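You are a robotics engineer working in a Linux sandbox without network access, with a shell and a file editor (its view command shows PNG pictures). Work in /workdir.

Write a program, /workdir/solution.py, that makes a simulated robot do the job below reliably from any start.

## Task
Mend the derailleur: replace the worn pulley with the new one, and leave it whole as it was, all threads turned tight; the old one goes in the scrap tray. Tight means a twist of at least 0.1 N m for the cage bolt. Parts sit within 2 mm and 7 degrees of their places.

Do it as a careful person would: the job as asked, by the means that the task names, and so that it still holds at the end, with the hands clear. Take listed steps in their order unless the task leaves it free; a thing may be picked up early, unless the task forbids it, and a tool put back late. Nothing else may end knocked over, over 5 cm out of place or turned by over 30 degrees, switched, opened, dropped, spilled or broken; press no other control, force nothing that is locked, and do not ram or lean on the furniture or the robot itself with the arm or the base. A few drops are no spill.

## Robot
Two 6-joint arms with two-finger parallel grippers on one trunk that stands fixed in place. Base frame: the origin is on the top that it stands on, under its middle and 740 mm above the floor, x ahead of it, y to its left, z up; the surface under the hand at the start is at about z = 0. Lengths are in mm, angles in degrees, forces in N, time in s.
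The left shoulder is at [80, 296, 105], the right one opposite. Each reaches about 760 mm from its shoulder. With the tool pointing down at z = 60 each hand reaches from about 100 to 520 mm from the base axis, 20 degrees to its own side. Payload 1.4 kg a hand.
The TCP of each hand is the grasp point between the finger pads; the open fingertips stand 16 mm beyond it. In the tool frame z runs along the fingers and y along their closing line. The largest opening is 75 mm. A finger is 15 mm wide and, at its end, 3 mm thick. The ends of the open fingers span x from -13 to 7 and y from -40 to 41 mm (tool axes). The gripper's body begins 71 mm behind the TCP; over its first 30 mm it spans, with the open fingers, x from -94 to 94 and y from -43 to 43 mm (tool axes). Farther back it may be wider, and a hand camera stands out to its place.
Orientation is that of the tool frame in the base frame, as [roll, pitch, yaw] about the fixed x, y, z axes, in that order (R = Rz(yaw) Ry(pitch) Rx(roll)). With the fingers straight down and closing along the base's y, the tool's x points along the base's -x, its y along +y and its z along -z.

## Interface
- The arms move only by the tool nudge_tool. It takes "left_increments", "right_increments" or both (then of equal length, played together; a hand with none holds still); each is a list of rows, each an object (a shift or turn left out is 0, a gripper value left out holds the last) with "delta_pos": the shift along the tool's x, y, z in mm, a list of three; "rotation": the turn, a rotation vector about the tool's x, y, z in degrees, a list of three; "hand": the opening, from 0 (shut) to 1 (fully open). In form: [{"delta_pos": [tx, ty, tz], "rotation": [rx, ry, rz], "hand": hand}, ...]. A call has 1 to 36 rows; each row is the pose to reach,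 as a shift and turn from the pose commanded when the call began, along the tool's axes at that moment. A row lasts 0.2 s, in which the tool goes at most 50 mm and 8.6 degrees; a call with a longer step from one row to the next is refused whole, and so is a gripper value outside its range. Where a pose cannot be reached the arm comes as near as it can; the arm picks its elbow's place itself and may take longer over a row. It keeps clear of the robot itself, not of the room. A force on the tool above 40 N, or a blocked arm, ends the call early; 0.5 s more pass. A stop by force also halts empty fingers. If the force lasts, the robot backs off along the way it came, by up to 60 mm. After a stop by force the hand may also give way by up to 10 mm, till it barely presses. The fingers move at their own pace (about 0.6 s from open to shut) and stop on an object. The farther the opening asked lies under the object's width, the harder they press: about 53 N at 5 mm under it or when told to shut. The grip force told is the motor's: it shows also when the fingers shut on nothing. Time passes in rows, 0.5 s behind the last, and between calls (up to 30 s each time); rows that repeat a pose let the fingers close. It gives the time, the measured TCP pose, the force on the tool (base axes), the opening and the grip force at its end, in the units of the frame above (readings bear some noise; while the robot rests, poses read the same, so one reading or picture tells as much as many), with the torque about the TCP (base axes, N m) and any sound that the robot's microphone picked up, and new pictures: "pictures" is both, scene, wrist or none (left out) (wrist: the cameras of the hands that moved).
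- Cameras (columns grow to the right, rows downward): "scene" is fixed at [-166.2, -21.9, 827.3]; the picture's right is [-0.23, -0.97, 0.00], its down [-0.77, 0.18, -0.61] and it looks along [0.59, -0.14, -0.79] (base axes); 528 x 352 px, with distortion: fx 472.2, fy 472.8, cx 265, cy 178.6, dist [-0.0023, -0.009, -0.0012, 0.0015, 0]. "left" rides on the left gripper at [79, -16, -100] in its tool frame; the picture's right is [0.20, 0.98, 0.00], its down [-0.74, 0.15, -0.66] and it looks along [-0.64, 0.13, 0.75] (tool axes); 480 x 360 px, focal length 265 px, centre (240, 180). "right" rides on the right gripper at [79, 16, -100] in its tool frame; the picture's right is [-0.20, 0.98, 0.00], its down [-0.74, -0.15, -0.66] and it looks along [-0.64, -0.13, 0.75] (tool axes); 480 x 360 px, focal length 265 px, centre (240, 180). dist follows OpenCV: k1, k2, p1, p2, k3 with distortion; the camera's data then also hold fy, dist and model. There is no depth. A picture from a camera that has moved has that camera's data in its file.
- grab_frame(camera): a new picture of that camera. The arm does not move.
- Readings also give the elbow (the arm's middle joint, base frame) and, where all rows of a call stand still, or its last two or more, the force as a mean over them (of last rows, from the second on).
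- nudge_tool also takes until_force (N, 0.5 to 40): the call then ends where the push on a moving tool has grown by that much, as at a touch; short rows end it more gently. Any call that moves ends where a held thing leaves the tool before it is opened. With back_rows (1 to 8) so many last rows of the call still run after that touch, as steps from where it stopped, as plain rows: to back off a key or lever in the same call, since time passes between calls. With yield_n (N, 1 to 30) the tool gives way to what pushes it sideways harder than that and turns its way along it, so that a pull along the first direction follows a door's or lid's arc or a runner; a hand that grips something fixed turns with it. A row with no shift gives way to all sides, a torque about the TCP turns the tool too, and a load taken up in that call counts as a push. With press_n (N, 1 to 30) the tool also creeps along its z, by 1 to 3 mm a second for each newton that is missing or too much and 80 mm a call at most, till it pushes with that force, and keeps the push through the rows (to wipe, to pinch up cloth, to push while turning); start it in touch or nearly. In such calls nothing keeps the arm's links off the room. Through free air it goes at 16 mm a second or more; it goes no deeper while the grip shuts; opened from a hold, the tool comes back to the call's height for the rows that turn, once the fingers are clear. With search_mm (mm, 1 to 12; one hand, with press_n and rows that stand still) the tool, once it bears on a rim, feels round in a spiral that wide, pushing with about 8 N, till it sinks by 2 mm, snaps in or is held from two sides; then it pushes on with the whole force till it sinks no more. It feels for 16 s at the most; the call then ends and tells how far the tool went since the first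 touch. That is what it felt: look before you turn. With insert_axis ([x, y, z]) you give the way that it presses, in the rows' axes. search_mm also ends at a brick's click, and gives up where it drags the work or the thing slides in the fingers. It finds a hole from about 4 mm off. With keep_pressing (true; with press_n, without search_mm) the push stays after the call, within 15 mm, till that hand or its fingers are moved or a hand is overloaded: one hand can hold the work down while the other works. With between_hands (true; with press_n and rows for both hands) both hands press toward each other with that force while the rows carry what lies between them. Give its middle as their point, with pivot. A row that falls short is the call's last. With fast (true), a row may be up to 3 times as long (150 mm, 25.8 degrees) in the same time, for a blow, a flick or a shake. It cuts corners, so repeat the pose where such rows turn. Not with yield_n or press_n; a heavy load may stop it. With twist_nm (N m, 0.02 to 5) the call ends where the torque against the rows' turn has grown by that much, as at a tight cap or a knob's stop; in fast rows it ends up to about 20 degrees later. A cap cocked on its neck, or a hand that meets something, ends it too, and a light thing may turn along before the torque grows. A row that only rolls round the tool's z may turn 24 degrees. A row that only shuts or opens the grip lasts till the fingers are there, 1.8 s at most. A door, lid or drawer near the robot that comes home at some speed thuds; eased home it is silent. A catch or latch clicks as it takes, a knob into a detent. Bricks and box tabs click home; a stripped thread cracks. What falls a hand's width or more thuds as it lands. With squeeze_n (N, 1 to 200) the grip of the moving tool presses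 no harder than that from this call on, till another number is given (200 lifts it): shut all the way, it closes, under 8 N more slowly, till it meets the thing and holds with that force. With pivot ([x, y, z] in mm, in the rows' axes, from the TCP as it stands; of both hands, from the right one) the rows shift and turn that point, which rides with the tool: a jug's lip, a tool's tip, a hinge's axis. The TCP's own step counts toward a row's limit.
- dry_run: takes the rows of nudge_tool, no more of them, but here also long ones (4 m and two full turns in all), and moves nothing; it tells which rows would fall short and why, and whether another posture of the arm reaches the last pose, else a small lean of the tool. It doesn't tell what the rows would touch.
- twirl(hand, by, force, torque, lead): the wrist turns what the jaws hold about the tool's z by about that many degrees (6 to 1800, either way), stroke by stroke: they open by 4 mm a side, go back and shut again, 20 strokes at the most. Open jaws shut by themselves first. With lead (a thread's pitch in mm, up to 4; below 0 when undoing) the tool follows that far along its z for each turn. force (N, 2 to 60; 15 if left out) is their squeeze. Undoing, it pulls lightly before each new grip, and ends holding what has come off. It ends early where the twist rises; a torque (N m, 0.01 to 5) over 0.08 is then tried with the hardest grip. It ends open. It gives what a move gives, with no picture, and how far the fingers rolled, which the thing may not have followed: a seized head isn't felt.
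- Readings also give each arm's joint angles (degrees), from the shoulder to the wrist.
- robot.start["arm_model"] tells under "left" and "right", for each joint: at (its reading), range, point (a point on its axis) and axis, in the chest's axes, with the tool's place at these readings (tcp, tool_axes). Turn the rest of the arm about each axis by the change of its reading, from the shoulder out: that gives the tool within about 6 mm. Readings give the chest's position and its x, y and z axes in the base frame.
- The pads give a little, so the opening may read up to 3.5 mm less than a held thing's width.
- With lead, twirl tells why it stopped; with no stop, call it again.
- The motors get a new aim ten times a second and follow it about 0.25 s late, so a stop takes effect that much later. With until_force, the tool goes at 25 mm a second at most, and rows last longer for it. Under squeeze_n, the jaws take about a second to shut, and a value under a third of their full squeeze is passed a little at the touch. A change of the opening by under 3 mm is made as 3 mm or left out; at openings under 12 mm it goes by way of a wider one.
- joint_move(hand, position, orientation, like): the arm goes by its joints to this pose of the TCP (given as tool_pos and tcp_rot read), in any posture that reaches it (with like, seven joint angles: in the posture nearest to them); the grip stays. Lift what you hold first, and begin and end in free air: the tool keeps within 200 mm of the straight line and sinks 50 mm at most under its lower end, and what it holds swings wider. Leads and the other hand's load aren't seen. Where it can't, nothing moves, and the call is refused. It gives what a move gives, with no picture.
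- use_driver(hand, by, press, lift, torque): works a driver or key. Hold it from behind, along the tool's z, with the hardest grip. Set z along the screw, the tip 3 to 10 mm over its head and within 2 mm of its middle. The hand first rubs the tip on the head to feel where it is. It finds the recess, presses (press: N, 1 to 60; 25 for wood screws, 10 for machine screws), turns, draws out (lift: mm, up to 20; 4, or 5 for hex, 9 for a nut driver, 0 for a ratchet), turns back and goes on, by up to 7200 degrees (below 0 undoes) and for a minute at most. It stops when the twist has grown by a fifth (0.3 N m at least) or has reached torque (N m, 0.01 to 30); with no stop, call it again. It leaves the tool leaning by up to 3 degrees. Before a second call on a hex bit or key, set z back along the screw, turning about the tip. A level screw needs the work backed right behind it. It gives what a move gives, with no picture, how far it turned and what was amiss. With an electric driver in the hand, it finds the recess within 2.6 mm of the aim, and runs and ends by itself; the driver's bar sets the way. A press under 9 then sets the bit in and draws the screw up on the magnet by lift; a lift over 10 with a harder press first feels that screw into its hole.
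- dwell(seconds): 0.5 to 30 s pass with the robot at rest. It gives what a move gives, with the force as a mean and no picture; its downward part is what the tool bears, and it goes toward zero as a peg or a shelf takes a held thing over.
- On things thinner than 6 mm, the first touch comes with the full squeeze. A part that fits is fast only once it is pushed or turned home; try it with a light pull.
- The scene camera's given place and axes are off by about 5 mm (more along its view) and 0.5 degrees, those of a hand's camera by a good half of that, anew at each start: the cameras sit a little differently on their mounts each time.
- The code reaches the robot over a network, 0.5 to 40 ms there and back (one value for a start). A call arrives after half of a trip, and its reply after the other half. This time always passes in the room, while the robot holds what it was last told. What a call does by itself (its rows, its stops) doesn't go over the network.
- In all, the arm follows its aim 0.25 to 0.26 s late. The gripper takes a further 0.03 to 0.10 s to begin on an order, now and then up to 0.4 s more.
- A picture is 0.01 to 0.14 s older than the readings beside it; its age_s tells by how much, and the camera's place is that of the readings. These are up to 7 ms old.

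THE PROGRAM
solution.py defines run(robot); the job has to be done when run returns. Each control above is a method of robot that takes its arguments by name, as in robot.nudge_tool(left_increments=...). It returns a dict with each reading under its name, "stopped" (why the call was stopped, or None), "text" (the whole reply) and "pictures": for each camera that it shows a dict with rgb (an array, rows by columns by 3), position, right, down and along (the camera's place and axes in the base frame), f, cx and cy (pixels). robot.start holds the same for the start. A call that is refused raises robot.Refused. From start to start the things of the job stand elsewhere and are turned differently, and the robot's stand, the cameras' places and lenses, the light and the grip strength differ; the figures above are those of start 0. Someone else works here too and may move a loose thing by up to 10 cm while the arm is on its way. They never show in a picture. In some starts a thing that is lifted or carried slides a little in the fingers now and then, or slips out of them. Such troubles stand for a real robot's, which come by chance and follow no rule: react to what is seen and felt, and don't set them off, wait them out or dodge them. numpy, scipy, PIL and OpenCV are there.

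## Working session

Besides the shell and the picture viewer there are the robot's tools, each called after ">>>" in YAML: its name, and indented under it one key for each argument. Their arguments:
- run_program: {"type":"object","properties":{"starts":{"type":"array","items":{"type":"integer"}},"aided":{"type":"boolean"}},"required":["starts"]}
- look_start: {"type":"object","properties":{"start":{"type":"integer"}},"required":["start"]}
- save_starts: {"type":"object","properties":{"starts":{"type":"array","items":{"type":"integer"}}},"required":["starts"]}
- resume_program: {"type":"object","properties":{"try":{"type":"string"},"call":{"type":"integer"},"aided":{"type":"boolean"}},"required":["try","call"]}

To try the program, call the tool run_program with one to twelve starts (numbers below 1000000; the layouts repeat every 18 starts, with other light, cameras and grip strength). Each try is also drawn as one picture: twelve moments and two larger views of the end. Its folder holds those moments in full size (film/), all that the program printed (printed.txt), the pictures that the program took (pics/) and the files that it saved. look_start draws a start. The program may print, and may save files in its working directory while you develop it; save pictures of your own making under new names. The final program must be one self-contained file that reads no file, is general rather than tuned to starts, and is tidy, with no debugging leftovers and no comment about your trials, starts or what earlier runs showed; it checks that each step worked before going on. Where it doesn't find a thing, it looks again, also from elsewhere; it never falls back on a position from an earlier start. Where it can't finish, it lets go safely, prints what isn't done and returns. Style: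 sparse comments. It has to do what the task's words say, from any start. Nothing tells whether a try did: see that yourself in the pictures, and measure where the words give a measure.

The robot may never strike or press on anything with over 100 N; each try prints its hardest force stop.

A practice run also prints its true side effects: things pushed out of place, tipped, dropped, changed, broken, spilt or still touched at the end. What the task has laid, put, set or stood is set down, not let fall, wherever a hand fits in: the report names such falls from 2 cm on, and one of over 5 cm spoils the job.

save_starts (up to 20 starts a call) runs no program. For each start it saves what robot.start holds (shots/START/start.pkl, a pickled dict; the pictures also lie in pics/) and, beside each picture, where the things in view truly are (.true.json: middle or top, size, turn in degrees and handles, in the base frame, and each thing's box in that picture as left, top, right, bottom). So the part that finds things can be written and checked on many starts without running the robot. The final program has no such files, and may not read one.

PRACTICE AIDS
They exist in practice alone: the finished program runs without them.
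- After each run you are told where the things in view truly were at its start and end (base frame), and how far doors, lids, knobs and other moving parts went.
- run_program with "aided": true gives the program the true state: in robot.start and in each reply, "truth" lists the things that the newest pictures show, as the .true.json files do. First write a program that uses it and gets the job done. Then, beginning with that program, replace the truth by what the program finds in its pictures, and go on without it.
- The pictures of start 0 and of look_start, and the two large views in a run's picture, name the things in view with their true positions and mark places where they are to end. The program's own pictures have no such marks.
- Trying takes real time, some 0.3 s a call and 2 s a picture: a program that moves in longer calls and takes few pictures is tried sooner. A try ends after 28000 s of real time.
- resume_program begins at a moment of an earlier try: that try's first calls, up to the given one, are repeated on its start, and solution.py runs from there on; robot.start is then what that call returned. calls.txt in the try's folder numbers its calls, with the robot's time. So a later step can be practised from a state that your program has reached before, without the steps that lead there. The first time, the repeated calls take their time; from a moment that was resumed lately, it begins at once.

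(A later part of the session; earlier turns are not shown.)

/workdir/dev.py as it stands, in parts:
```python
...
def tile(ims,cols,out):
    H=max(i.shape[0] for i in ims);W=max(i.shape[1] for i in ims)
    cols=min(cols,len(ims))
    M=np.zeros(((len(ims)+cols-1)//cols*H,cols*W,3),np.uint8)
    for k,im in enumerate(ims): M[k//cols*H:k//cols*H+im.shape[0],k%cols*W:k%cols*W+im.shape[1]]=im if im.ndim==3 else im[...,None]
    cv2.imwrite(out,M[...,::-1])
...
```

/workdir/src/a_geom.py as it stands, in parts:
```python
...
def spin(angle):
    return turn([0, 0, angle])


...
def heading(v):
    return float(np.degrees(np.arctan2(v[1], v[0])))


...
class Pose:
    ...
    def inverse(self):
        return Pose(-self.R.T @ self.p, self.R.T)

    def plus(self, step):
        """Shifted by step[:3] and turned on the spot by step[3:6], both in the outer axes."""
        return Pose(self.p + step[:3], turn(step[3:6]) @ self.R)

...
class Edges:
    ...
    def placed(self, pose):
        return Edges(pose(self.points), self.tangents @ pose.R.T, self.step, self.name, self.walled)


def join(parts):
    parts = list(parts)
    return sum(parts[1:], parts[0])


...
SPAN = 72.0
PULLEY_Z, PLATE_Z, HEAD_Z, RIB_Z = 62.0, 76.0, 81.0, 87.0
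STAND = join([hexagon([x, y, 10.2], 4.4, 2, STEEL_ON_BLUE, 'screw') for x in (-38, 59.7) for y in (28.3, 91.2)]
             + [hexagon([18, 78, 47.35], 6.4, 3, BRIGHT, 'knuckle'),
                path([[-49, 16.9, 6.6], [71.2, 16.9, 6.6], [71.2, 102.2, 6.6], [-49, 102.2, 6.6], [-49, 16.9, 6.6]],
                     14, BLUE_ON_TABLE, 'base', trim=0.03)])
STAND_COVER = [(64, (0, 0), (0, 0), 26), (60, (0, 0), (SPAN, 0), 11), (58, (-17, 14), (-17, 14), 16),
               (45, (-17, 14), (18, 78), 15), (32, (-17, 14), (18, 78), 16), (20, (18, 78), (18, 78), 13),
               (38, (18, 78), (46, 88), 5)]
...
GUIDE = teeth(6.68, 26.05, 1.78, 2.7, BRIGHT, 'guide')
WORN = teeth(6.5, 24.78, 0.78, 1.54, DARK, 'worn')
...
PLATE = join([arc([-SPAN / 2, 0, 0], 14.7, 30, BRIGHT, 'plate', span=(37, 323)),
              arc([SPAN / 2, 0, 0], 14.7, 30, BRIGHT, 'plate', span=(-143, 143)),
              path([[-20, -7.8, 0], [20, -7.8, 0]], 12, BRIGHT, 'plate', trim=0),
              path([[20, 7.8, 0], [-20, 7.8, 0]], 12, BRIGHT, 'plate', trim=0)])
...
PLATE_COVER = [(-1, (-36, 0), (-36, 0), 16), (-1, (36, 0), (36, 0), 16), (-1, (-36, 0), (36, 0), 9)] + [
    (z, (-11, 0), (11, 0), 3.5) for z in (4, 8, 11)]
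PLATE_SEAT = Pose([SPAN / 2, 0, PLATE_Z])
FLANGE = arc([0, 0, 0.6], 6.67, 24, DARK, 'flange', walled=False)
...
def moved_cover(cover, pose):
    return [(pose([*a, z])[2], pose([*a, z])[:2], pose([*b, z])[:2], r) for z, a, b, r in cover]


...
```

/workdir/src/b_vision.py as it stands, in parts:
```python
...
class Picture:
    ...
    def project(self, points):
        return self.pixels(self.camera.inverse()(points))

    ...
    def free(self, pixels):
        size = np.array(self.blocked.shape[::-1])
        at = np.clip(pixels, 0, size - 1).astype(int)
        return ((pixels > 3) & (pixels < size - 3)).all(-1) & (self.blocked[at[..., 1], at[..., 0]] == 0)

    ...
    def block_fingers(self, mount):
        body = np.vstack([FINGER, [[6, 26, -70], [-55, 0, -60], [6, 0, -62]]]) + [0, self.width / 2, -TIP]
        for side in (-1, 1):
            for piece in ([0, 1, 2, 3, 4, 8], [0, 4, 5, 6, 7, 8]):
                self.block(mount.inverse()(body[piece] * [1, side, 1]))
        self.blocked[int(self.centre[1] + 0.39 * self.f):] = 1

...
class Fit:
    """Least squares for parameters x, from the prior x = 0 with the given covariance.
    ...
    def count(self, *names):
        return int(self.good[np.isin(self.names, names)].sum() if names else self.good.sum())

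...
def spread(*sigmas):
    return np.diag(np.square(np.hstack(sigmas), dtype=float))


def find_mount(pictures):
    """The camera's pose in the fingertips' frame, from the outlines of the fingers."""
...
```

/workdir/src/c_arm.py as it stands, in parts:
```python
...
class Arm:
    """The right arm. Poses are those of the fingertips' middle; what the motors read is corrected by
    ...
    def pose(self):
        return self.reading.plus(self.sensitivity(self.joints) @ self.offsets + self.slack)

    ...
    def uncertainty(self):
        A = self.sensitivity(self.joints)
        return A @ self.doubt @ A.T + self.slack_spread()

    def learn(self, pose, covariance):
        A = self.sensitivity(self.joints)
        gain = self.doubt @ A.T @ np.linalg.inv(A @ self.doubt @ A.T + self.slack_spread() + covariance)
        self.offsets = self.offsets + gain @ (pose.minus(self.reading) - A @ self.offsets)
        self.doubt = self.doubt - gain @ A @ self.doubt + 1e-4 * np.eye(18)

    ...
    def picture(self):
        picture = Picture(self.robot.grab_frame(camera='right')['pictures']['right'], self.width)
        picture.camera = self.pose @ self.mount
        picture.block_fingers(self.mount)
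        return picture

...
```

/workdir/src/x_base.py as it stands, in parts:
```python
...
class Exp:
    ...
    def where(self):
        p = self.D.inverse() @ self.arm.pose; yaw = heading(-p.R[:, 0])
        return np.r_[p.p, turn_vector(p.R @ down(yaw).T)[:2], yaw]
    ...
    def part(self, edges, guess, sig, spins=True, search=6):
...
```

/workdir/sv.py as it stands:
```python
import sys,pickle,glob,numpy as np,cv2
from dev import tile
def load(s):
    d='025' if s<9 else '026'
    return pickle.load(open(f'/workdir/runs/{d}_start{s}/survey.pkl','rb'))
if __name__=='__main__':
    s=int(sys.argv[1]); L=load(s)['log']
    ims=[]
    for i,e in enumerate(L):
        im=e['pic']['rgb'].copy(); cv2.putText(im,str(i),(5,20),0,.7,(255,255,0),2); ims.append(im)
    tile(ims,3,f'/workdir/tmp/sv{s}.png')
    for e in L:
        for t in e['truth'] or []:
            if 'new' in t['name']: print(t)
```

```bash
cd /workdir; python3 - <<'EOF'
import pickle,glob
for d in sorted(glob.glob('shots/*')):
    s=pickle.load(open(d+'/start.pkl','rb')); p=s['pictures']['right']
    print(d[6:],p['rgb'].shape,p['f'],p['cx'],p['cy'],len(p),s['chest position'],s['right_tool_pos'],end=' | ')
EOF
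cat > src/d_find.py <<'EOF'


# ---------------------------------------------------------------- finding things

class Grid:
    """Cells of a level plane, x along the rows."""

    def __init__(self, low, high, pitch):
        self.low, self.pitch = np.array(low, float), pitch
        self.xy = np.stack(np.meshgrid(*(np.arange(a, b, pitch) for a, b in zip(low, high)), indexing='ij'), -1)

    def view(self, picture, z):
        """The picture's colours on the plane at height z, and where they are seen."""
        pixels = picture.project(np.dstack([self.xy, np.full(self.xy.shape[:2], z)]))
        return picture.colours(pixels, cv2.INTER_LINEAR), picture.free(pixels)

    def stencil(self, reach):
        s = self.pitch * np.arange(-(reach // self.pitch), reach // self.pitch + 1)
        return np.stack(np.meshgrid(s, s, indexing='ij'), -1)

    def best_place(self, values, pattern, reach, yaws):
        """The score and pose at which a pattern, a function of x and y, agrees best with the values."""
        best = -np.inf, None
        for yaw in yaws:
            kernel = pattern(*np.moveaxis(self.stencil(reach) @ spin(yaw)[:2, :2], -1, 0)).astype(np.float32)
            score = cv2.filter2D(values.astype(np.float32), -1, kernel / abs(kernel).sum(), borderType=cv2.BORDER_CONSTANT)
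            cell = np.unravel_index(score.argmax(), score.shape)
            if score[cell] > best[0]:
                best = score[cell], Pose([*self.xy[cell], 0], spin(yaw))
        return best


def plate_candidates(picture, z, most=6):
    """Poses at height z where two dark bolts on bright discs stand the plate's span apart."""
    grid = Grid(picture.camera.p[:2] - 330, picture.camera.p[:2] + 330, 1.5)
    colours, seen = grid.view(picture, z)
    light = np.log(colours[..., :2].mean(2) + 15)
    radius = np.linalg.norm(grid.stencil(13), axis=2)
    disc, ring = (cv2.filter2D(light, -1, part / part.sum()) for part in (radius < 5, (radius > 8.5) & (radius < 13)))
    score = (ring - disc) * seen
    peaks = np.argwhere((score == cv2.dilate(score, np.ones((13, 13)))) & (score > 0.5))
    spots = sorted(((score[i, j], grid.xy[i, j]) for i, j in peaks), key=lambda spot: -spot[0])[:20]
    pairs = [(min(s, t), Pose([*(a + b) / 2, z], spin(heading(b - a))))
             for k, (s, a) in enumerate(spots) for t, b in spots[:k] if abs(np.linalg.norm(b - a) - SPAN) < 8]
    return [pose for _, pose in sorted(pairs, key=lambda pair: -pair[0])[:most]]
EOF
cat > off.py <<'EOF'
import pickle,time,types,numpy as np,cv2
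from sv import load
from dev import tile
np.set_printoptions(suppress=True, precision=2, linewidth=200)
def module(*parts):
    m=types.ModuleType('m'); exec(compile(''.join(open('/workdir/src/'+p).read() for p in ('a_geom.py','b_vision.py','c_arm.py')+parts),'m','exec'),m.__dict__); return m
def setup(m,s):
    S=load(s); L=S['log']
    start=dict(L[0]['reply']); start['arm_model']=S['model']; start['chest position']=S['chest']
    a=m.Arm(types.SimpleNamespace(start=start))
    a.mount,share=m.find_mount([m.Picture(e['pic'],e['reply']['right_width']) for e in L[:2]])
    def pic(i):
        a.reply=L[i]['reply']; p=m.Picture(L[i]['pic'],a.width); p.camera=a.pose@a.mount; p.block_fingers(a.mount); return p
    T={}
    for e in L:
        for t in e['truth'] or []:
            if 'centre' in t: T[t['name']]=t
    return a,pic,T,share
EOF
cat > t1.py <<'EOF'
from off import *
m=module('d_find.py'); globals().update({k:v for k,v in m.__dict__.items() if not k.startswith('__')})
e = STAND + GUIDE.placed(Pose([0, 0, PULLEY_Z], spin(180)))+ WORN.placed(Pose([SPAN, 0, PULLEY_Z], spin(180)))+PLATE.placed(PLATE_SEAT)+FLANGE.placed(Pose([0, 0, PLATE_Z]))+FLANGE.placed(Pose([SPAN, 0, PLATE_Z]))
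cover = list(STAND_COVER)+[(64, (SPAN, 0), (SPAN, 0), 25)]+moved_cover(PLATE_COVER, PLATE_SEAT)+[(HEAD_Z, (i * SPAN, 0), (i * SPAN, 0), 4.3) for i in (0,1)]
for s in range(18):
    a,pic,T,share=setup(m,s); g=np.array(T['guide pulley']['centre'])
    out=[]
    t=time.time()
    for i in range(5):
        p=pic(i); res=[]
        for c in plate_candidates(p,PLATE_Z):
            for flip in (0,180):
                D=c@Pose(R=spin(flip))@PLATE_SEAT.inverse()
                view=p.camera.inverse()@D
                mid=c
                fit=Fit(lambda x:[(p,e,p.camera.inverse()@mid.plus(x)@Pose(R=spin(flip))@PLATE_SEAT.inverse(),cover)],spread([2,2,6],[3,3,2]),0,(6,5,4,3,2,1.5))
                res.append((fit.count(),round(fit.share(),2),int(np.linalg.norm((D.p-g)[:2])),round(heading(D.R[:,0]))))
        res.sort(reverse=True)
        out.append(f'{res[0]}/{res[1][0]}' if res else '-')
    print(s,round(share,2),*out,round(time.time()-t,1))
EOF
python3 t1.py
```

```text
0 (360, 480, 3) 265.2 240.0 180.0 9 [0.0, -0.1, 105.0] [397.9, -297.2, 121.4] | 1 (360, 480, 3) 265.2 240.0 180.0 9 [0.0, 0.1, 105.1] [397.8, -296.8, 121.1] | 10 (360, 480, 3) 265.2 240.0 180.0 9 [0.1, -0.1, 105.0] [397.8, -297.1, 118.4] | 1000 (360, 480, 3) 265.2 240.0 180.0 9 [-0.0, 0.1, 105.2] [397.8, -297.1, 118.3] | 11 (360, 480, 3) 265.2 240.0 180.0 9 [0.0, 0.1, 105.0] [397.9, -297.0, 121.0] | 12 (360, 480, 3) 265.2 240.0 180.0 9 [-0.0, 0.1, 104.9] [398.3, -296.9, 122.0] | 13 (360, 480, 3) 265.2 240.0 180.0 9 [0.1, 0.0, 104.9] [397.5, -297.2, 121.2] | 14 (360, 480, 3) 265.2 240.0 180.0 9 [0.3, 0.0, 105.1] [398.9, -296.9, 126.4] | 15 (360, 480, 3) 265.2 240.0 180.0 9 [0.0, -0.3, 105.1] [396.1, -296.8, 122.4] | 16 (360, 480, 3) 265.2 240.0 180.0 9 [0.0, -0.1, 105.1] [398.1, -297.2, 120.0] | 17 (360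, 480, 3) 265.2 240.0 180.0 9 [-0.1, 0.0, 105.0] [398.2, -297.3, 120.4] | 19 (360, 480, 3) 265.2 240.0 180.0 9 [-0.1, -0.1, 105.0] [397.9, -297.3, 121.1] | 2 (360, 480, 3) 265.2 240.0 180.0 9 [0.1, 0.0, 104.9] [398.6, -296.3, 118.8] | 21 (360, 480, 3) 265.2 240.0 180.0 9 [-0.1, -0.1, 105.0] [397.3, -297.4, 121.6] | 3 (360, 480, 3) 265.2 240.0 180.0 9 [-0.2, 0.2, 104.9] [397.6, -297.5, 121.6] | 4 (360, 480, 3) 265.2 240.0 180.0 9 [0.2, -0.0, 104.9] [398.3, -297.1, 120.4] | 5 (360, 480, 3) 265.2 240.0 180.0 9 [0.1, 0.1, 105.1] [398.1, -297.2, 121.3] | 6 (360, 480, 3) 265.2 240.0 180.0 9 [0.0, -0.0, 105.0] [397.8, -297.3, 120.9] | 7 (360, 480, 3) 265.2 240.0 180.0 9 [-0.2, 0.1, 105.1] [397.2, -296.9, 121.4] | 8 (360, 480, 3) 265.2 240.0 180.0 9 [-0.0, -0.1, 105.1] [397.1, -297.1, 123.6] | 9 (360, 480, 3) 265.2 240.0 180.0 9 [0.1, -0.1, 105.0] [398.3, -297.2, 120.0] | 0 0.94 (46, 0.29, 48, -85)/46 (149, 0.83, 3, -48)/71 (127, 0.78, 3, -48)/65 - (30, 0.18, 24, 176)/26 0.5
1 0.97 (50, 0.36, 73, 95)/45 (147, 0.85, 4, -48)/70 (135, 0.84, 4, -48)/73 (29, 0.16, 46, -176)/28 (29, 0.17, 30, 177)/24 0.8
2 0.94 - (57, 0.3, 67, 9)/52 (188, 0.85, 13, -47)/86 (188, 0.9, 20, -47)/86 (22, 0.14, 37, 35)/20 0.6
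3 0.97 (165, 0.87, 4, -48)/88 (181, 0.9, 4, -48)/82 (134, 0.89, 4, -48)/80 (132, 0.9, 10, -49)/77 - 0.9
4 0.98 (47, 0.35, 49, -84)/45 (151, 0.87, 5, -47)/72 (138, 0.9, 7, -46)/65 (35, 0.24, 33, -71)/30 (25, 0.2, 46, -91)/25 0.9
5 0.96 (47, 0.27, 72, -13)/44 (140, 0.79, 2, -44)/68 (120, 0.75, 2, -46)/70 (30, 0.2, 149, -20)/23 (26, 0.14, 44, -175)/25 0.8
6 0.99 (54, 0.3, 55, -90)/51 (69, 0.4, 75, -110)/58 (152, 0.86, 1, -47)/69 (157, 0.9, 4, -48)/78 - 0.7
7 0.99 (55, 0.35, 41, -80)/48 (154, 0.87, 3, -47)/74 (144, 0.91, 6, -47)/69 (37, 0.26, 261, 126)/31 (31, 0.22, 12, 146)/31 0.6
8 0.99 (49, 0.36, 68, 100)/48 (138, 0.87, 6, -45)/69 (126, 0.83, 11, -44)/54 (28, 0.18, 41, -43)/27 (22, 0.16, 36, -84)/21 0.8
9 0.99 (11, 0.1, 151, 46)/11 (56, 0.4, 67, 89)/53 (194, 0.87, 6, -46)/84 (179, 0.86, 10, -46)/93 - 0.8
10 0.94 - (19, 0.1, 229, -157)/16 (161, 0.73, 7, -45)/90 (152, 0.73, 9, -46)/84 (26, 0.19, 18, 35)/24 0.5
11 0.99 (155, 0.84, 2, -45)/66 (26, 0.14, 47, 85)/25 (34, 0.24, 42, -63)/29 (24, 0.12, 38, 10)/23 (24, 0.25, 5, 147)/22 0.8
12 0.99 (47, 0.32, 74, 96)/46 (153, 0.84, 8, -44)/75 (129, 0.9, 18, -45)/57 (32, 0.18, 33, 133)/32 (109, 0.88, 35, -48)/63 0.9
13 0.95 (166, 0.88, 3, -47)/85 (168, 0.82, 1, -47)/80 (137, 0.88, 2, -48)/74 (125, 0.87, 6, -48)/73 - 0.9
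14 0.99 (58, 0.36, 41, -81)/46 (159, 0.92, 5, -48)/89 (148, 0.9, 11, -48)/84 (52, 0.32, 14, -84)/39 (36, 0.27, 22, 147)/33 0.7
15 0.96 (136, 0.78, 1, -50)/70 (118, 0.73, 4, -51)/57 (84, 0.74, 11, -51)/46 (28, 0.21, 18, -92)/26 (19, 0.17, 11, 172)/17 0.8
16 0.98 (48, 0.29, 73, 96)/41 (151, 0.79, 3, -47)/70 (128, 0.8, 4, -46)/65 (24, 0.19, 223, 157)/24 (24, 0.17, 30, -85)/24 0.8
17 0.95 (56, 0.41, 71, 91)/53 (57, 0.32, 71, 96)/56 (151, 0.84, 4, -45)/67 (140, 0.85, 2, -45)/72 - 0.7
```

```bash
cd /workdir; cat > t2.py <<'EOF'
from off import *
m=module('d_find.py'); globals().update({k:v for k,v in m.__dict__.items() if not k.startswith('__')})
e = STAND + GUIDE.placed(Pose([0, 0, PULLEY_Z], spin(180)))+ WORN.placed(Pose([SPAN, 0, PULLEY_Z], spin(180)))+PLATE.placed(PLATE_SEAT)+FLANGE.placed(Pose([0, 0, PLATE_Z]))+FLANGE.placed(Pose([SPAN, 0, PLATE_Z]))
cover = list(STAND_COVER)+[(64, (SPAN, 0), (SPAN, 0), 25)]+moved_cover(PLATE_COVER, PLATE_SEAT)+[(HEAD_Z, (i * SPAN, 0), (i * SPAN, 0), 4.3) for i in (0,1)]
out={}
for s in range(18):
    a,pic,T,share=setup(m,s); g=np.array(T['guide pulley']['centre']); D=Pose([*g[:2],0],spin(-45))
    for rep in range(2):
      for i in (1,2,0,3,4,6,5):
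        p=pic(i); prior=a.pose
        fit=Fit(lambda x:[(p,e,(prior.plus(x)@a.mount).inverse()@D,cover)],a.uncertainty()*4,20,(5,4,3,2,1.5,1.5))
        if fit.count()>50 and fit.share()>.6 and (rep==0 or i>2): a.learn(prior.plus(fit.x),fit.covariance*4)
    P=[pic(i) for i in range(9)]
    out[s]=dict(P=[(p.rgb,p.camera.p,p.camera.R,p.blocked) for p in P],T=T)
    def col(pt):
        r=[]
        for p in P[1:]:
            u=p.project(np.array([[pt]],float))
            if p.free(u).all(): r.append(p.colours(u)[0,0])
        return np.median(r,0) if r else np.ones(3)
    def ch(c): return '%4.0f %5.2f %5.2f'%(c.mean(),np.log(c[0]/c[1]),np.log(c[2]/c[1]))
    tab=np.median(np.vstack([p.image[:120].reshape(-1,3) for p in P[2:5]]),0)
    b=T['derailleur parts board']; l=T['derailleur leaflet']; n=T['new pulley']
    print('%2d'%s,'table',ch(tab),'| tray',ch(col(np.add(T['scrap tray']['centre'],[-10,-10,-9]))),'| wood',ch(col(Pose([*b['centre'][:2],12],spin(b['yaw']))([0,20,0]))),'| drv',ch(col(np.add(T['hex driver']['centre'],[0,0,35]))),'| paper',ch(col(Pose([*l['centre'][:2],0],spin(l['yaw']))([60,-96+8,16]))))
pickle.dump(out,open('tmp/cal.pkl','wb'))
EOF
python3 t2.py
```

```text
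 0 table  146 -0.24  0.21 | tray  144 -0.09  0.10 | wood  220  0.07 -0.21 | drv  129  0.21 -1.34 | paper  227 -0.05  0.02
 1 table  151 -0.23  0.16 | tray  155 -0.08  0.03 | wood  214  0.07 -0.29 | drv  127  0.22 -1.43 | paper  219 -0.04 -0.04
 2 table  144 -0.24  0.15 | tray  147 -0.08  0.07 | wood  219  0.06 -0.24 | drv  128  0.23 -1.38 | paper  209 -0.04 -0.01
 3 table  152 -0.12  0.15 | tray  177 -0.01  0.07 | wood  227  0.07 -0.21 | drv  130  0.31 -1.40 | paper  217  0.03 -0.01
 4 table  145 -0.13  0.12 | tray  125  0.00 -0.03 | wood  228  0.02 -0.32 | drv  119  0.31 -1.46 | paper  202  0.04 -0.11
 5 table  130 -0.14  0.17 | tray  110 -0.01  0.04 | wood  212  0.03 -0.22 | drv  106  0.32 -1.46 | paper  190  0.01 -0.06
 6 table  137 -0.13  0.12 | tray  144 -0.00  0.01 | wood  203  0.13 -0.32 | drv  125  0.29 -1.43 | paper  213  0.03 -0.07
 7 table  139 -0.25  0.19 | tray  134 -0.09  0.04 | wood  215  0.07 -0.28 | drv  122  0.21 -1.46 | paper  220 -0.04 -0.02
 8 table  122 -0.15  0.10 | tray  134  0.01 -0.04 | wood  189  0.17 -0.38 | drv  134  0.30 -1.57 | paper  195  0.04 -0.12
 9 table  136 -0.18  0.19 | tray  169  0.00  0.05 | wood  219  0.11 -0.26 | drv  111  0.32 -1.23 | paper  210  0.04 -0.03
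10 table  122 -0.09  0.02 | tray  131  0.04 -0.03 | wood  196  0.12 -0.32 | drv   96  0.36 -1.51 | paper  143  0.07 -0.11
11 table  138 -0.14  0.11 | tray  123 -0.02 -0.02 | wood  226  0.05 -0.29 | drv  116  0.30 -1.46 | paper  207  0.02 -0.09
12 table  146 -0.16  0.17 | tray  147  0.01  0.03 | wood  212  0.12 -0.31 | drv  127  0.31 -1.47 | paper  234  0.04 -0.05
13 table  128 -0.06  0.04 | tray  147  0.07 -0.06 | wood  205  0.17 -0.37 | drv  120  0.38 -1.58 | paper  191  0.11 -0.14
14 table  174 -0.19  0.16 | tray  178 -0.05  0.04 | wood  237  0.01 -0.18 | drv  149  0.25 -1.40 | paper  238 -0.02 -0.03
15 table  136 -0.17  0.12 | tray  150 -0.01  0.02 | wood  186  0.19 -0.31 | drv  141  0.28 -1.47 | paper  207  0.02 -0.06
16 table  124 -0.17  0.15 | tray  109 -0.05  0.03 | wood  197  0.12 -0.31 | drv  108  0.27 -1.47 | paper  186 -0.00 -0.05
17 table  132 -0.19  0.18 | tray  140 -0.06  0.09 | wood  205  0.10 -0.24 | drv  101  0.26 -1.35 | paper  195 -0.02  0.01
```

```bash
cd /workdir; cat > t3.py <<'EOF'
from off import *
C=pickle.load(open('tmp/cal.pkl','rb'))
ims=[]
for s in (13,10,14,0):
    for i in (2,4,6):
        rgb=C[s]['P'][i][0]; im=cv2.GaussianBlur(rgb.astype(np.float32),(0,0),1.5)+4
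        w=np.log(im[...,0]/im[...,2])
        v=cv2.applyColorMap(np.clip((w+.8)/1.4*255,0,255).astype(np.uint8),cv2.COLORMAP_JET)[...,::-1]
        ims+= [cv2.resize(rgb[:300],None,fx=.5,fy=.5,interpolation=cv2.INTER_AREA),cv2.resize(v[:300],None,fx=.5,fy=.5,interpolation=cv2.INTER_AREA)]
tile(ims,6,'tmp/m.png')
for s in range(18):
    r=[]
    for i in range(1,9):
        rgb,_,_,bl=C[s]['P'][i]; im=cv2.GaussianBlur(rgb.astype(np.float32),(0,0),1.5)+4
        w=np.log(im[...,0]/im[...,2]); dark=(bl>0)&(im.mean(2)<70); dark[300:]=0
        w2=w[:150][(bl[:150]==0)&(im[:150].mean(2)>70)]
        r.append('%5.2f/%5.2f'%(np.percentile(w2,25),np.log(im[dark][:,0].mean()/im[dark][:,2].mean())))
    print(s,*r)
EOF
python3 t3.py
```

```text
0 -0.50/-0.19 -0.51/-0.18 -0.49/-0.21 -0.51/-0.23 -0.52/-0.21 -0.49/-0.20 -0.49/-0.20 -0.49/-0.18
1 -0.43/-0.15 -0.44/-0.10 -0.42/-0.11 -0.43/-0.12 -0.44/-0.10 -0.44/-0.10 -0.43/-0.11 -0.43/-0.09
2 -0.47/-0.14 -0.46/-0.13 -0.47/-0.14 -0.47/-0.16 -0.47/-0.13 -0.46/-0.13 -0.45/-0.15 -0.45/-0.13
3 -0.39/-0.11 -0.39/-0.08 -0.38/-0.08 -0.40/-0.11 -0.39/-0.10 -0.38/-0.09 -0.38/-0.10 -0.37/-0.08
4 -0.28/-0.00 -0.28/ 0.01 -0.27/-0.00 -0.29/-0.01 -0.30/ 0.03 -0.29/ 0.01 -0.28/ 0.01 -0.27/ 0.02
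5 -0.35/-0.09 -0.36/-0.05 -0.35/-0.06 -0.38/-0.08 -0.35/-0.08 -0.34/-0.07 -0.34/-0.09 -0.34/-0.03
6 -0.34/ 0.00 -0.33/ 0.02 -0.32/ 0.01 -0.33/-0.02 -0.32/ 0.00 -0.30/ 0.00 -0.31/ 0.00 -0.30/ 0.02
7 -0.45/-0.14 -0.46/-0.12 -0.45/-0.13 -0.46/-0.15 -0.46/-0.13 -0.45/-0.13 -0.45/-0.13 -0.44/-0.10
8 -0.28/ 0.05 -0.28/ 0.08 -0.28/ 0.09 -0.28/ 0.08 -0.28/ 0.09 -0.28/ 0.09 -0.28/ 0.08 -0.27/ 0.10
9 -0.38/-0.06 -0.37/-0.05 -0.38/-0.04 -0.38/-0.05 -0.36/-0.03 -0.37/-0.03 -0.36/-0.03 -0.37/-0.03
10 -0.22/ 0.05 -0.23/ 0.09 -0.23/ 0.10 -0.25/ 0.06  0.13/ 0.10 -0.19/ 0.09 -0.22/ 0.05 -0.23/ 0.07
11 -0.32/-0.05 -0.32/-0.01 -0.30/-0.02 -0.34/-0.04 -0.32/-0.03 -0.31/-0.02 -0.30/-0.05 -0.30/-0.02
12 -0.34/-0.03 -0.35/-0.01 -0.34/-0.01 -0.35/-0.02 -0.36/ 0.00 -0.35/ 0.00 -0.35/-0.00 -0.34/ 0.01
13 -0.20/ 0.15 -0.19/ 0.16 -0.18/ 0.16 -0.20/ 0.15 -0.20/ 0.16 -0.18/ 0.16 -0.18/ 0.17 -0.18/ 0.17
14 -0.38/-0.10 -0.39/-0.08 -0.38/-0.08 -0.39/-0.10 -0.40/-0.08 -0.38/-0.07 -0.37/-0.08 -0.38/-0.05
15 -0.37/-0.01 -0.36/-0.01 -0.36/-0.02 -0.37/-0.02 -0.37/-0.02 -0.36/-0.01 -0.36/-0.01 -0.35/ 0.00
16 -0.38/-0.08 -0.39/-0.07 -0.37/-0.08 -0.40/-0.11 -0.41/-0.07 -0.39/-0.07 -0.38/-0.09 -0.37/-0.06
17 -0.46/-0.17 -0.47/-0.15 -0.45/-0.14 -0.47/-0.16 -0.45/-0.14 -0.44/-0.14 -0.46/-0.16 -0.45/-0.13
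```

View /workdir/tmp/m.png

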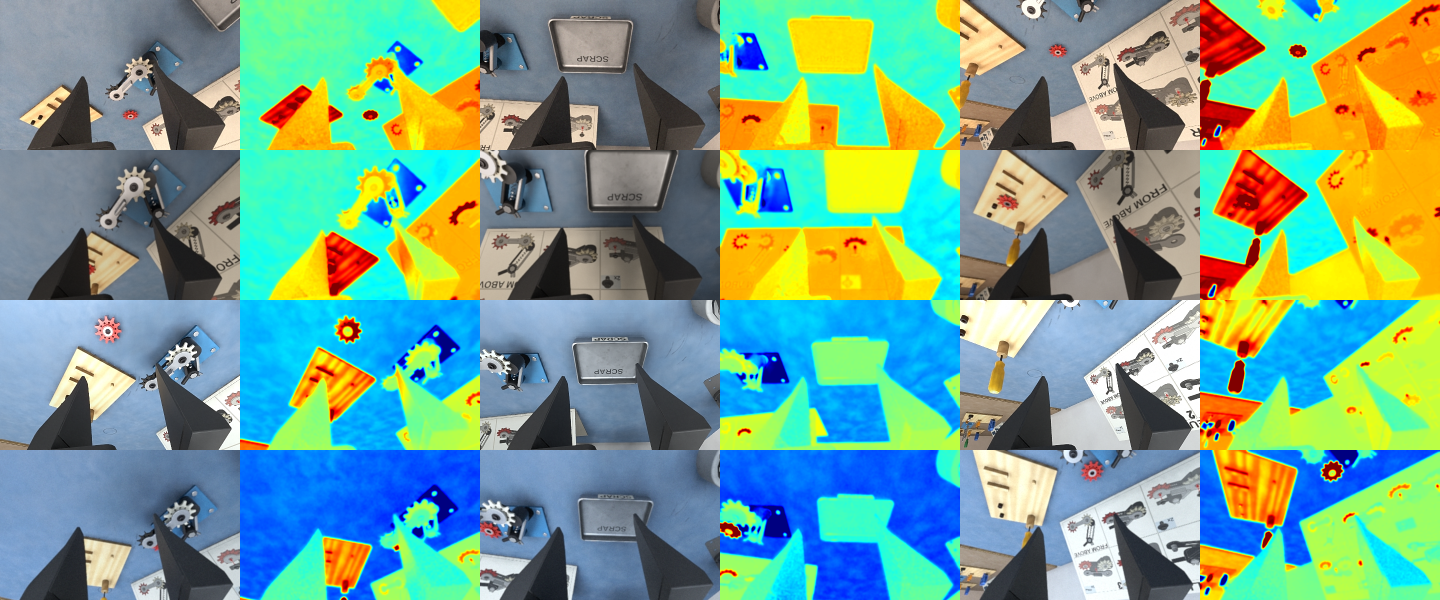

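```bash
cd /workdir; cat >> src/d_find.py <<'EOF'


def box(x, y, half_x, half_y):
    return (abs(x) < half_x) & (abs(y) < half_y)


class Table:
    """Tells things on the table by their colour, with the grey fingers as the white standard."""

    def __init__(self, pictures, foot):
        self.grid = Grid(foot[:2] - [100, 560], foot[:2] + [700, 560], 4.0)
        self.radius = np.linalg.norm(self.grid.xy - foot[:2], axis=2)
        fingers = np.vstack([p.image[200:270][p.blocked[200:270] > 0] for p in pictures])
        self.white = np.median(fingers / (fingers.mean(1, keepdims=True) + 1e-3), 0)
        self.tint = np.median(np.concatenate([self.hues(p, 0)[1][self.hues(p, 0)[2] & (self.radius < 330)] for p in pictures]))

    def hues(self, picture, z):
        """Red over green and red over blue on a plane, and where they are seen."""
        colours, seen = self.grid.view(picture, z)
        red, green, blue = np.moveaxis(np.log(colours / self.white + 4), -1, 0)
        return red - green, red - blue, seen & (self.radius < 700)

    def surface(self, pictures, z=0):
        """1 where the table is bare, -1 under grey things."""
        bare = grey = False
        for picture in pictures:
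            _, warmth, seen = self.hues(picture, z)
            bare = bare | seen & (abs(warmth - self.tint) < 0.14)
            grey = grey | seen & (abs(warmth - 0.05) < 0.18)
        return np.where(bare, 1, -1 * grey)

    def tray(self, pictures):
        def pattern(x, y):
            return 1.5 * (box(x, y, 100, 80) & ~box(x, y, 80, 60)) - box(x, y, 70, 50)
        return self.grid.best_place(self.surface(pictures, 15), pattern, 130, range(0, 180, 5))

    def leaflet(self, pictures):
        """The middle of its front edge, y pointing behind it."""
        def pattern(x, y):
            return 1.0 * (box(x, y, 235, 30) & ((y < 0) | (abs(x) > 210))) - box(x, y - 25, 210, 25)
        return self.grid.best_place(self.surface(pictures), pattern, 245, range(0, 360, 4))

    def driver(self, pictures):
        votes = np.zeros(self.radius.shape, np.float32)
        for picture in pictures:
            for z in (85, 115, 145):
                redness, warmth, seen = self.hues(picture, z)
                votes += seen * np.where(warmth - redness > 0.8, 1, -0.5)
        votes = cv2.GaussianBlur(votes, (0, 0), 1)
        return votes.max(), self.grid.xy[np.unravel_index(votes.argmax(), votes.shape)]

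    def red_spot(self, pictures):
        """Where most red lies within a pulley's outline, leaving out what is printed on paper."""
        radius = np.linalg.norm(self.grid.stencil(48), axis=2)
        best = 0, None
        for picture in pictures:
            redness, warmth, seen = self.hues(picture, 12)
            red = seen & (redness > 0.3) & (warmth < 1.35 * redness)
            grey = seen & (abs(warmth - 0.05) < 0.18) & (self.grid.view(picture, 12)[0].mean(2) > 80)
            mean = lambda values, part: cv2.filter2D(values.astype(np.float32), -1, part / part.sum())
            around = (radius > 32) & (radius < 48)
            score = (mean(red, radius < 25) - mean(red, around)) * (mean(grey, around) < 0.55 * mean(seen, around))
            if score.max() > best[0]:
                best = score.max(), self.grid.xy[np.unravel_index(score.argmax(), score.shape)]
        return best
EOF
cat > t4.py <<'EOF'
from off import *
m=module('d_find.py'); globals().update({k:v for k,v in m.__dict__.items() if not k.startswith('__')})
C=pickle.load(open('tmp/cal.pkl','rb')); ims=[]
for s in range(18):
    P=[]
    for rgb,p,R,bl in C[s]['P']:
        q=Picture(dict(rgb=rgb,f=265.2,cx=240,cy=180)); q.camera=Pose(p,R); q.blocked=bl; P.append(q)
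    T=C[s]['T']; t=time.time(); tb=Table(P[1:5],np.array([60,-300,0.])); P=P[1:]
    sc,tr=tb.tray(P); sl,l=tb.leaflet(P); sd,d=tb.driver(P); sr,r=tb.red_spot(P)
    L=Pose([*T['derailleur leaflet']['centre'][:2],0],spin(T['derailleur leaflet']['yaw']))@Pose([0,-96.5,0]); e=L.inverse()@l
    n=T['new pulley']['centre'][:2]
    each=[tb.red_spot([p]) for p in P]
    false=max([x[0] for x in each if x[1] is not None and np.linalg.norm(x[1]-n)>35]+[0])
    print('%2d'%s,'tint %.2f'%tb.tint,'tray %.2f'%sc,(tr.p-T['scrap tray']['centre'])[:2].round(),round(heading(tr.R[:,0])),'leaf %.2f'%sl,e.p[:2].round(),round(heading(e.R[:,0])),'drv %.1f'%sd,d-T['hex driver']['centre'][:2],'red %.2f'%sr,r-n,'false %.2f'%false,round(time.time()-t,1))
    if s in (0,4,10,13,14,16): ims.append(((tb.surface(P)+1)*127).astype(np.uint8)[::-1,::-1])
tile([cv2.resize(i,None,fx=1.5,fy=1.5) for i in ims],3,'tmp/m.png')
EOF
python3 t4.py
```

```text
 0 tint -0.28 tray 0.87 [-1.  2.] 135 leaf 0.93 [1. 3.] -1 drv 7.5 [-3.  1.] red 0.80 [-8. -1.] false 0.07 1.1
 1 tint -0.30 tray 0.86 [ 3. -2.] 135 leaf 0.97 [1. 2.] 0 drv 5.8 [-1. -1.] red 0.77 [-4.  1.] false 0.04 1.0
 2 tint -0.29 tray 0.79 [2. 8.] 135 leaf 0.94 [-2.  7.] 0 drv 7.4 [-5.  2.] red 0.75 [-1.  1.] false 0.07 1.0
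 3 tint -0.25 tray 0.99 [3. 0.] 135 leaf 0.97 [-8.  4.] 0 drv 5.5 [-6.  2.] red 0.70 [ 4. -2.] false 0.04 1.0
 4 tint -0.25 tray 0.84 [-1. -2.] 135 leaf 0.94 [6. 3.] -1 drv 8.6 [0. 1.] red 0.79 [12. -4.] false 0.00 1.0
 5 tint -0.25 tray 0.88 [-1.  2.] 135 leaf 0.90 [13.  1.] 2 drv 8.4 [-1.  0.] red 0.81 [-9. -2.] false 0.00 1.0
 6 tint -0.28 tray 0.94 [2. 1.] 135 leaf 0.96 [1. 2.] 0 drv 7.7 [ 1. -1.] red 0.43 [2. 4.] false 0.10 1.0
 7 tint -0.30 tray 0.88 [ 3. -2.] 135 leaf 0.95 [-1.  2.] -1 drv 7.6 [-4.  0.] red 0.79 [-7.  0.] false 0.09 1.0
 8 tint -0.34 tray 0.88 [ 3. -2.] 135 leaf 0.90 [8. 1.] 2 drv 8.7 [-6.  0.] red 0.73 [-3.  3.] false 0.09 1.0
 9 tint -0.28 tray 0.71 [6. 8.] 135 leaf 0.94 [7. 3.] 1 drv 8.0 [-4.  1.] red 0.79 [-6.  4.] false 0.00 1.0
10 tint -0.28 tray 0.81 [6. 8.] 135 leaf 0.88 [6. 2.] 0 drv 5.5 [0. 0.] red 0.67 [ 1. -3.] false 0.65 0.9
11 tint -0.25 tray 0.97 [ 4. -3.] 135 leaf 0.95 [-7.  4.] -1 drv 3.6 [ 4. -1.] red 0.92 [-11.  -2.] false 0.03 1.0
12 tint -0.32 tray 0.80 [-1.  2.] 135 leaf 0.95 [1. 5.] 0 drv 4.5 [-9.  1.] red 0.81 [-7.  0.] false 0.09 1.0
13 tint -0.33 tray 0.99 [3. 0.] 135 leaf 0.95 [-4.  3.] 0 drv 4.5 [ 5. -2.] red 0.81 [-8. -4.] false 0.00 1.0
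14 tint -0.26 tray 0.93 [ 3. -2.] 135 leaf 0.90 [-2.  4.] 1 drv 7.9 [-7.  3.] red 0.64 [0. 3.] false 0.10 1.0
15 tint -0.33 tray 0.96 [-4.  5.] 135 leaf 0.94 [4. 2.] 0 drv 8.6 [-5.  3.] red 0.55 [10.  2.] false 0.00 1.0
16 tint -0.26 tray 0.88 [-1. -2.] 135 leaf 0.95 [-0.  3.] 0 drv 7.4 [-8.  1.] red 0.85 [-11.  -1.] false 0.00 1.1
17 tint -0.26 tray 0.95 [-2.  1.] 135 leaf 0.91 [-0.  3.] -1 drv 3.7 [-5.  0.] red 0.67 [-1. -1.] false 0.05 1.0
```

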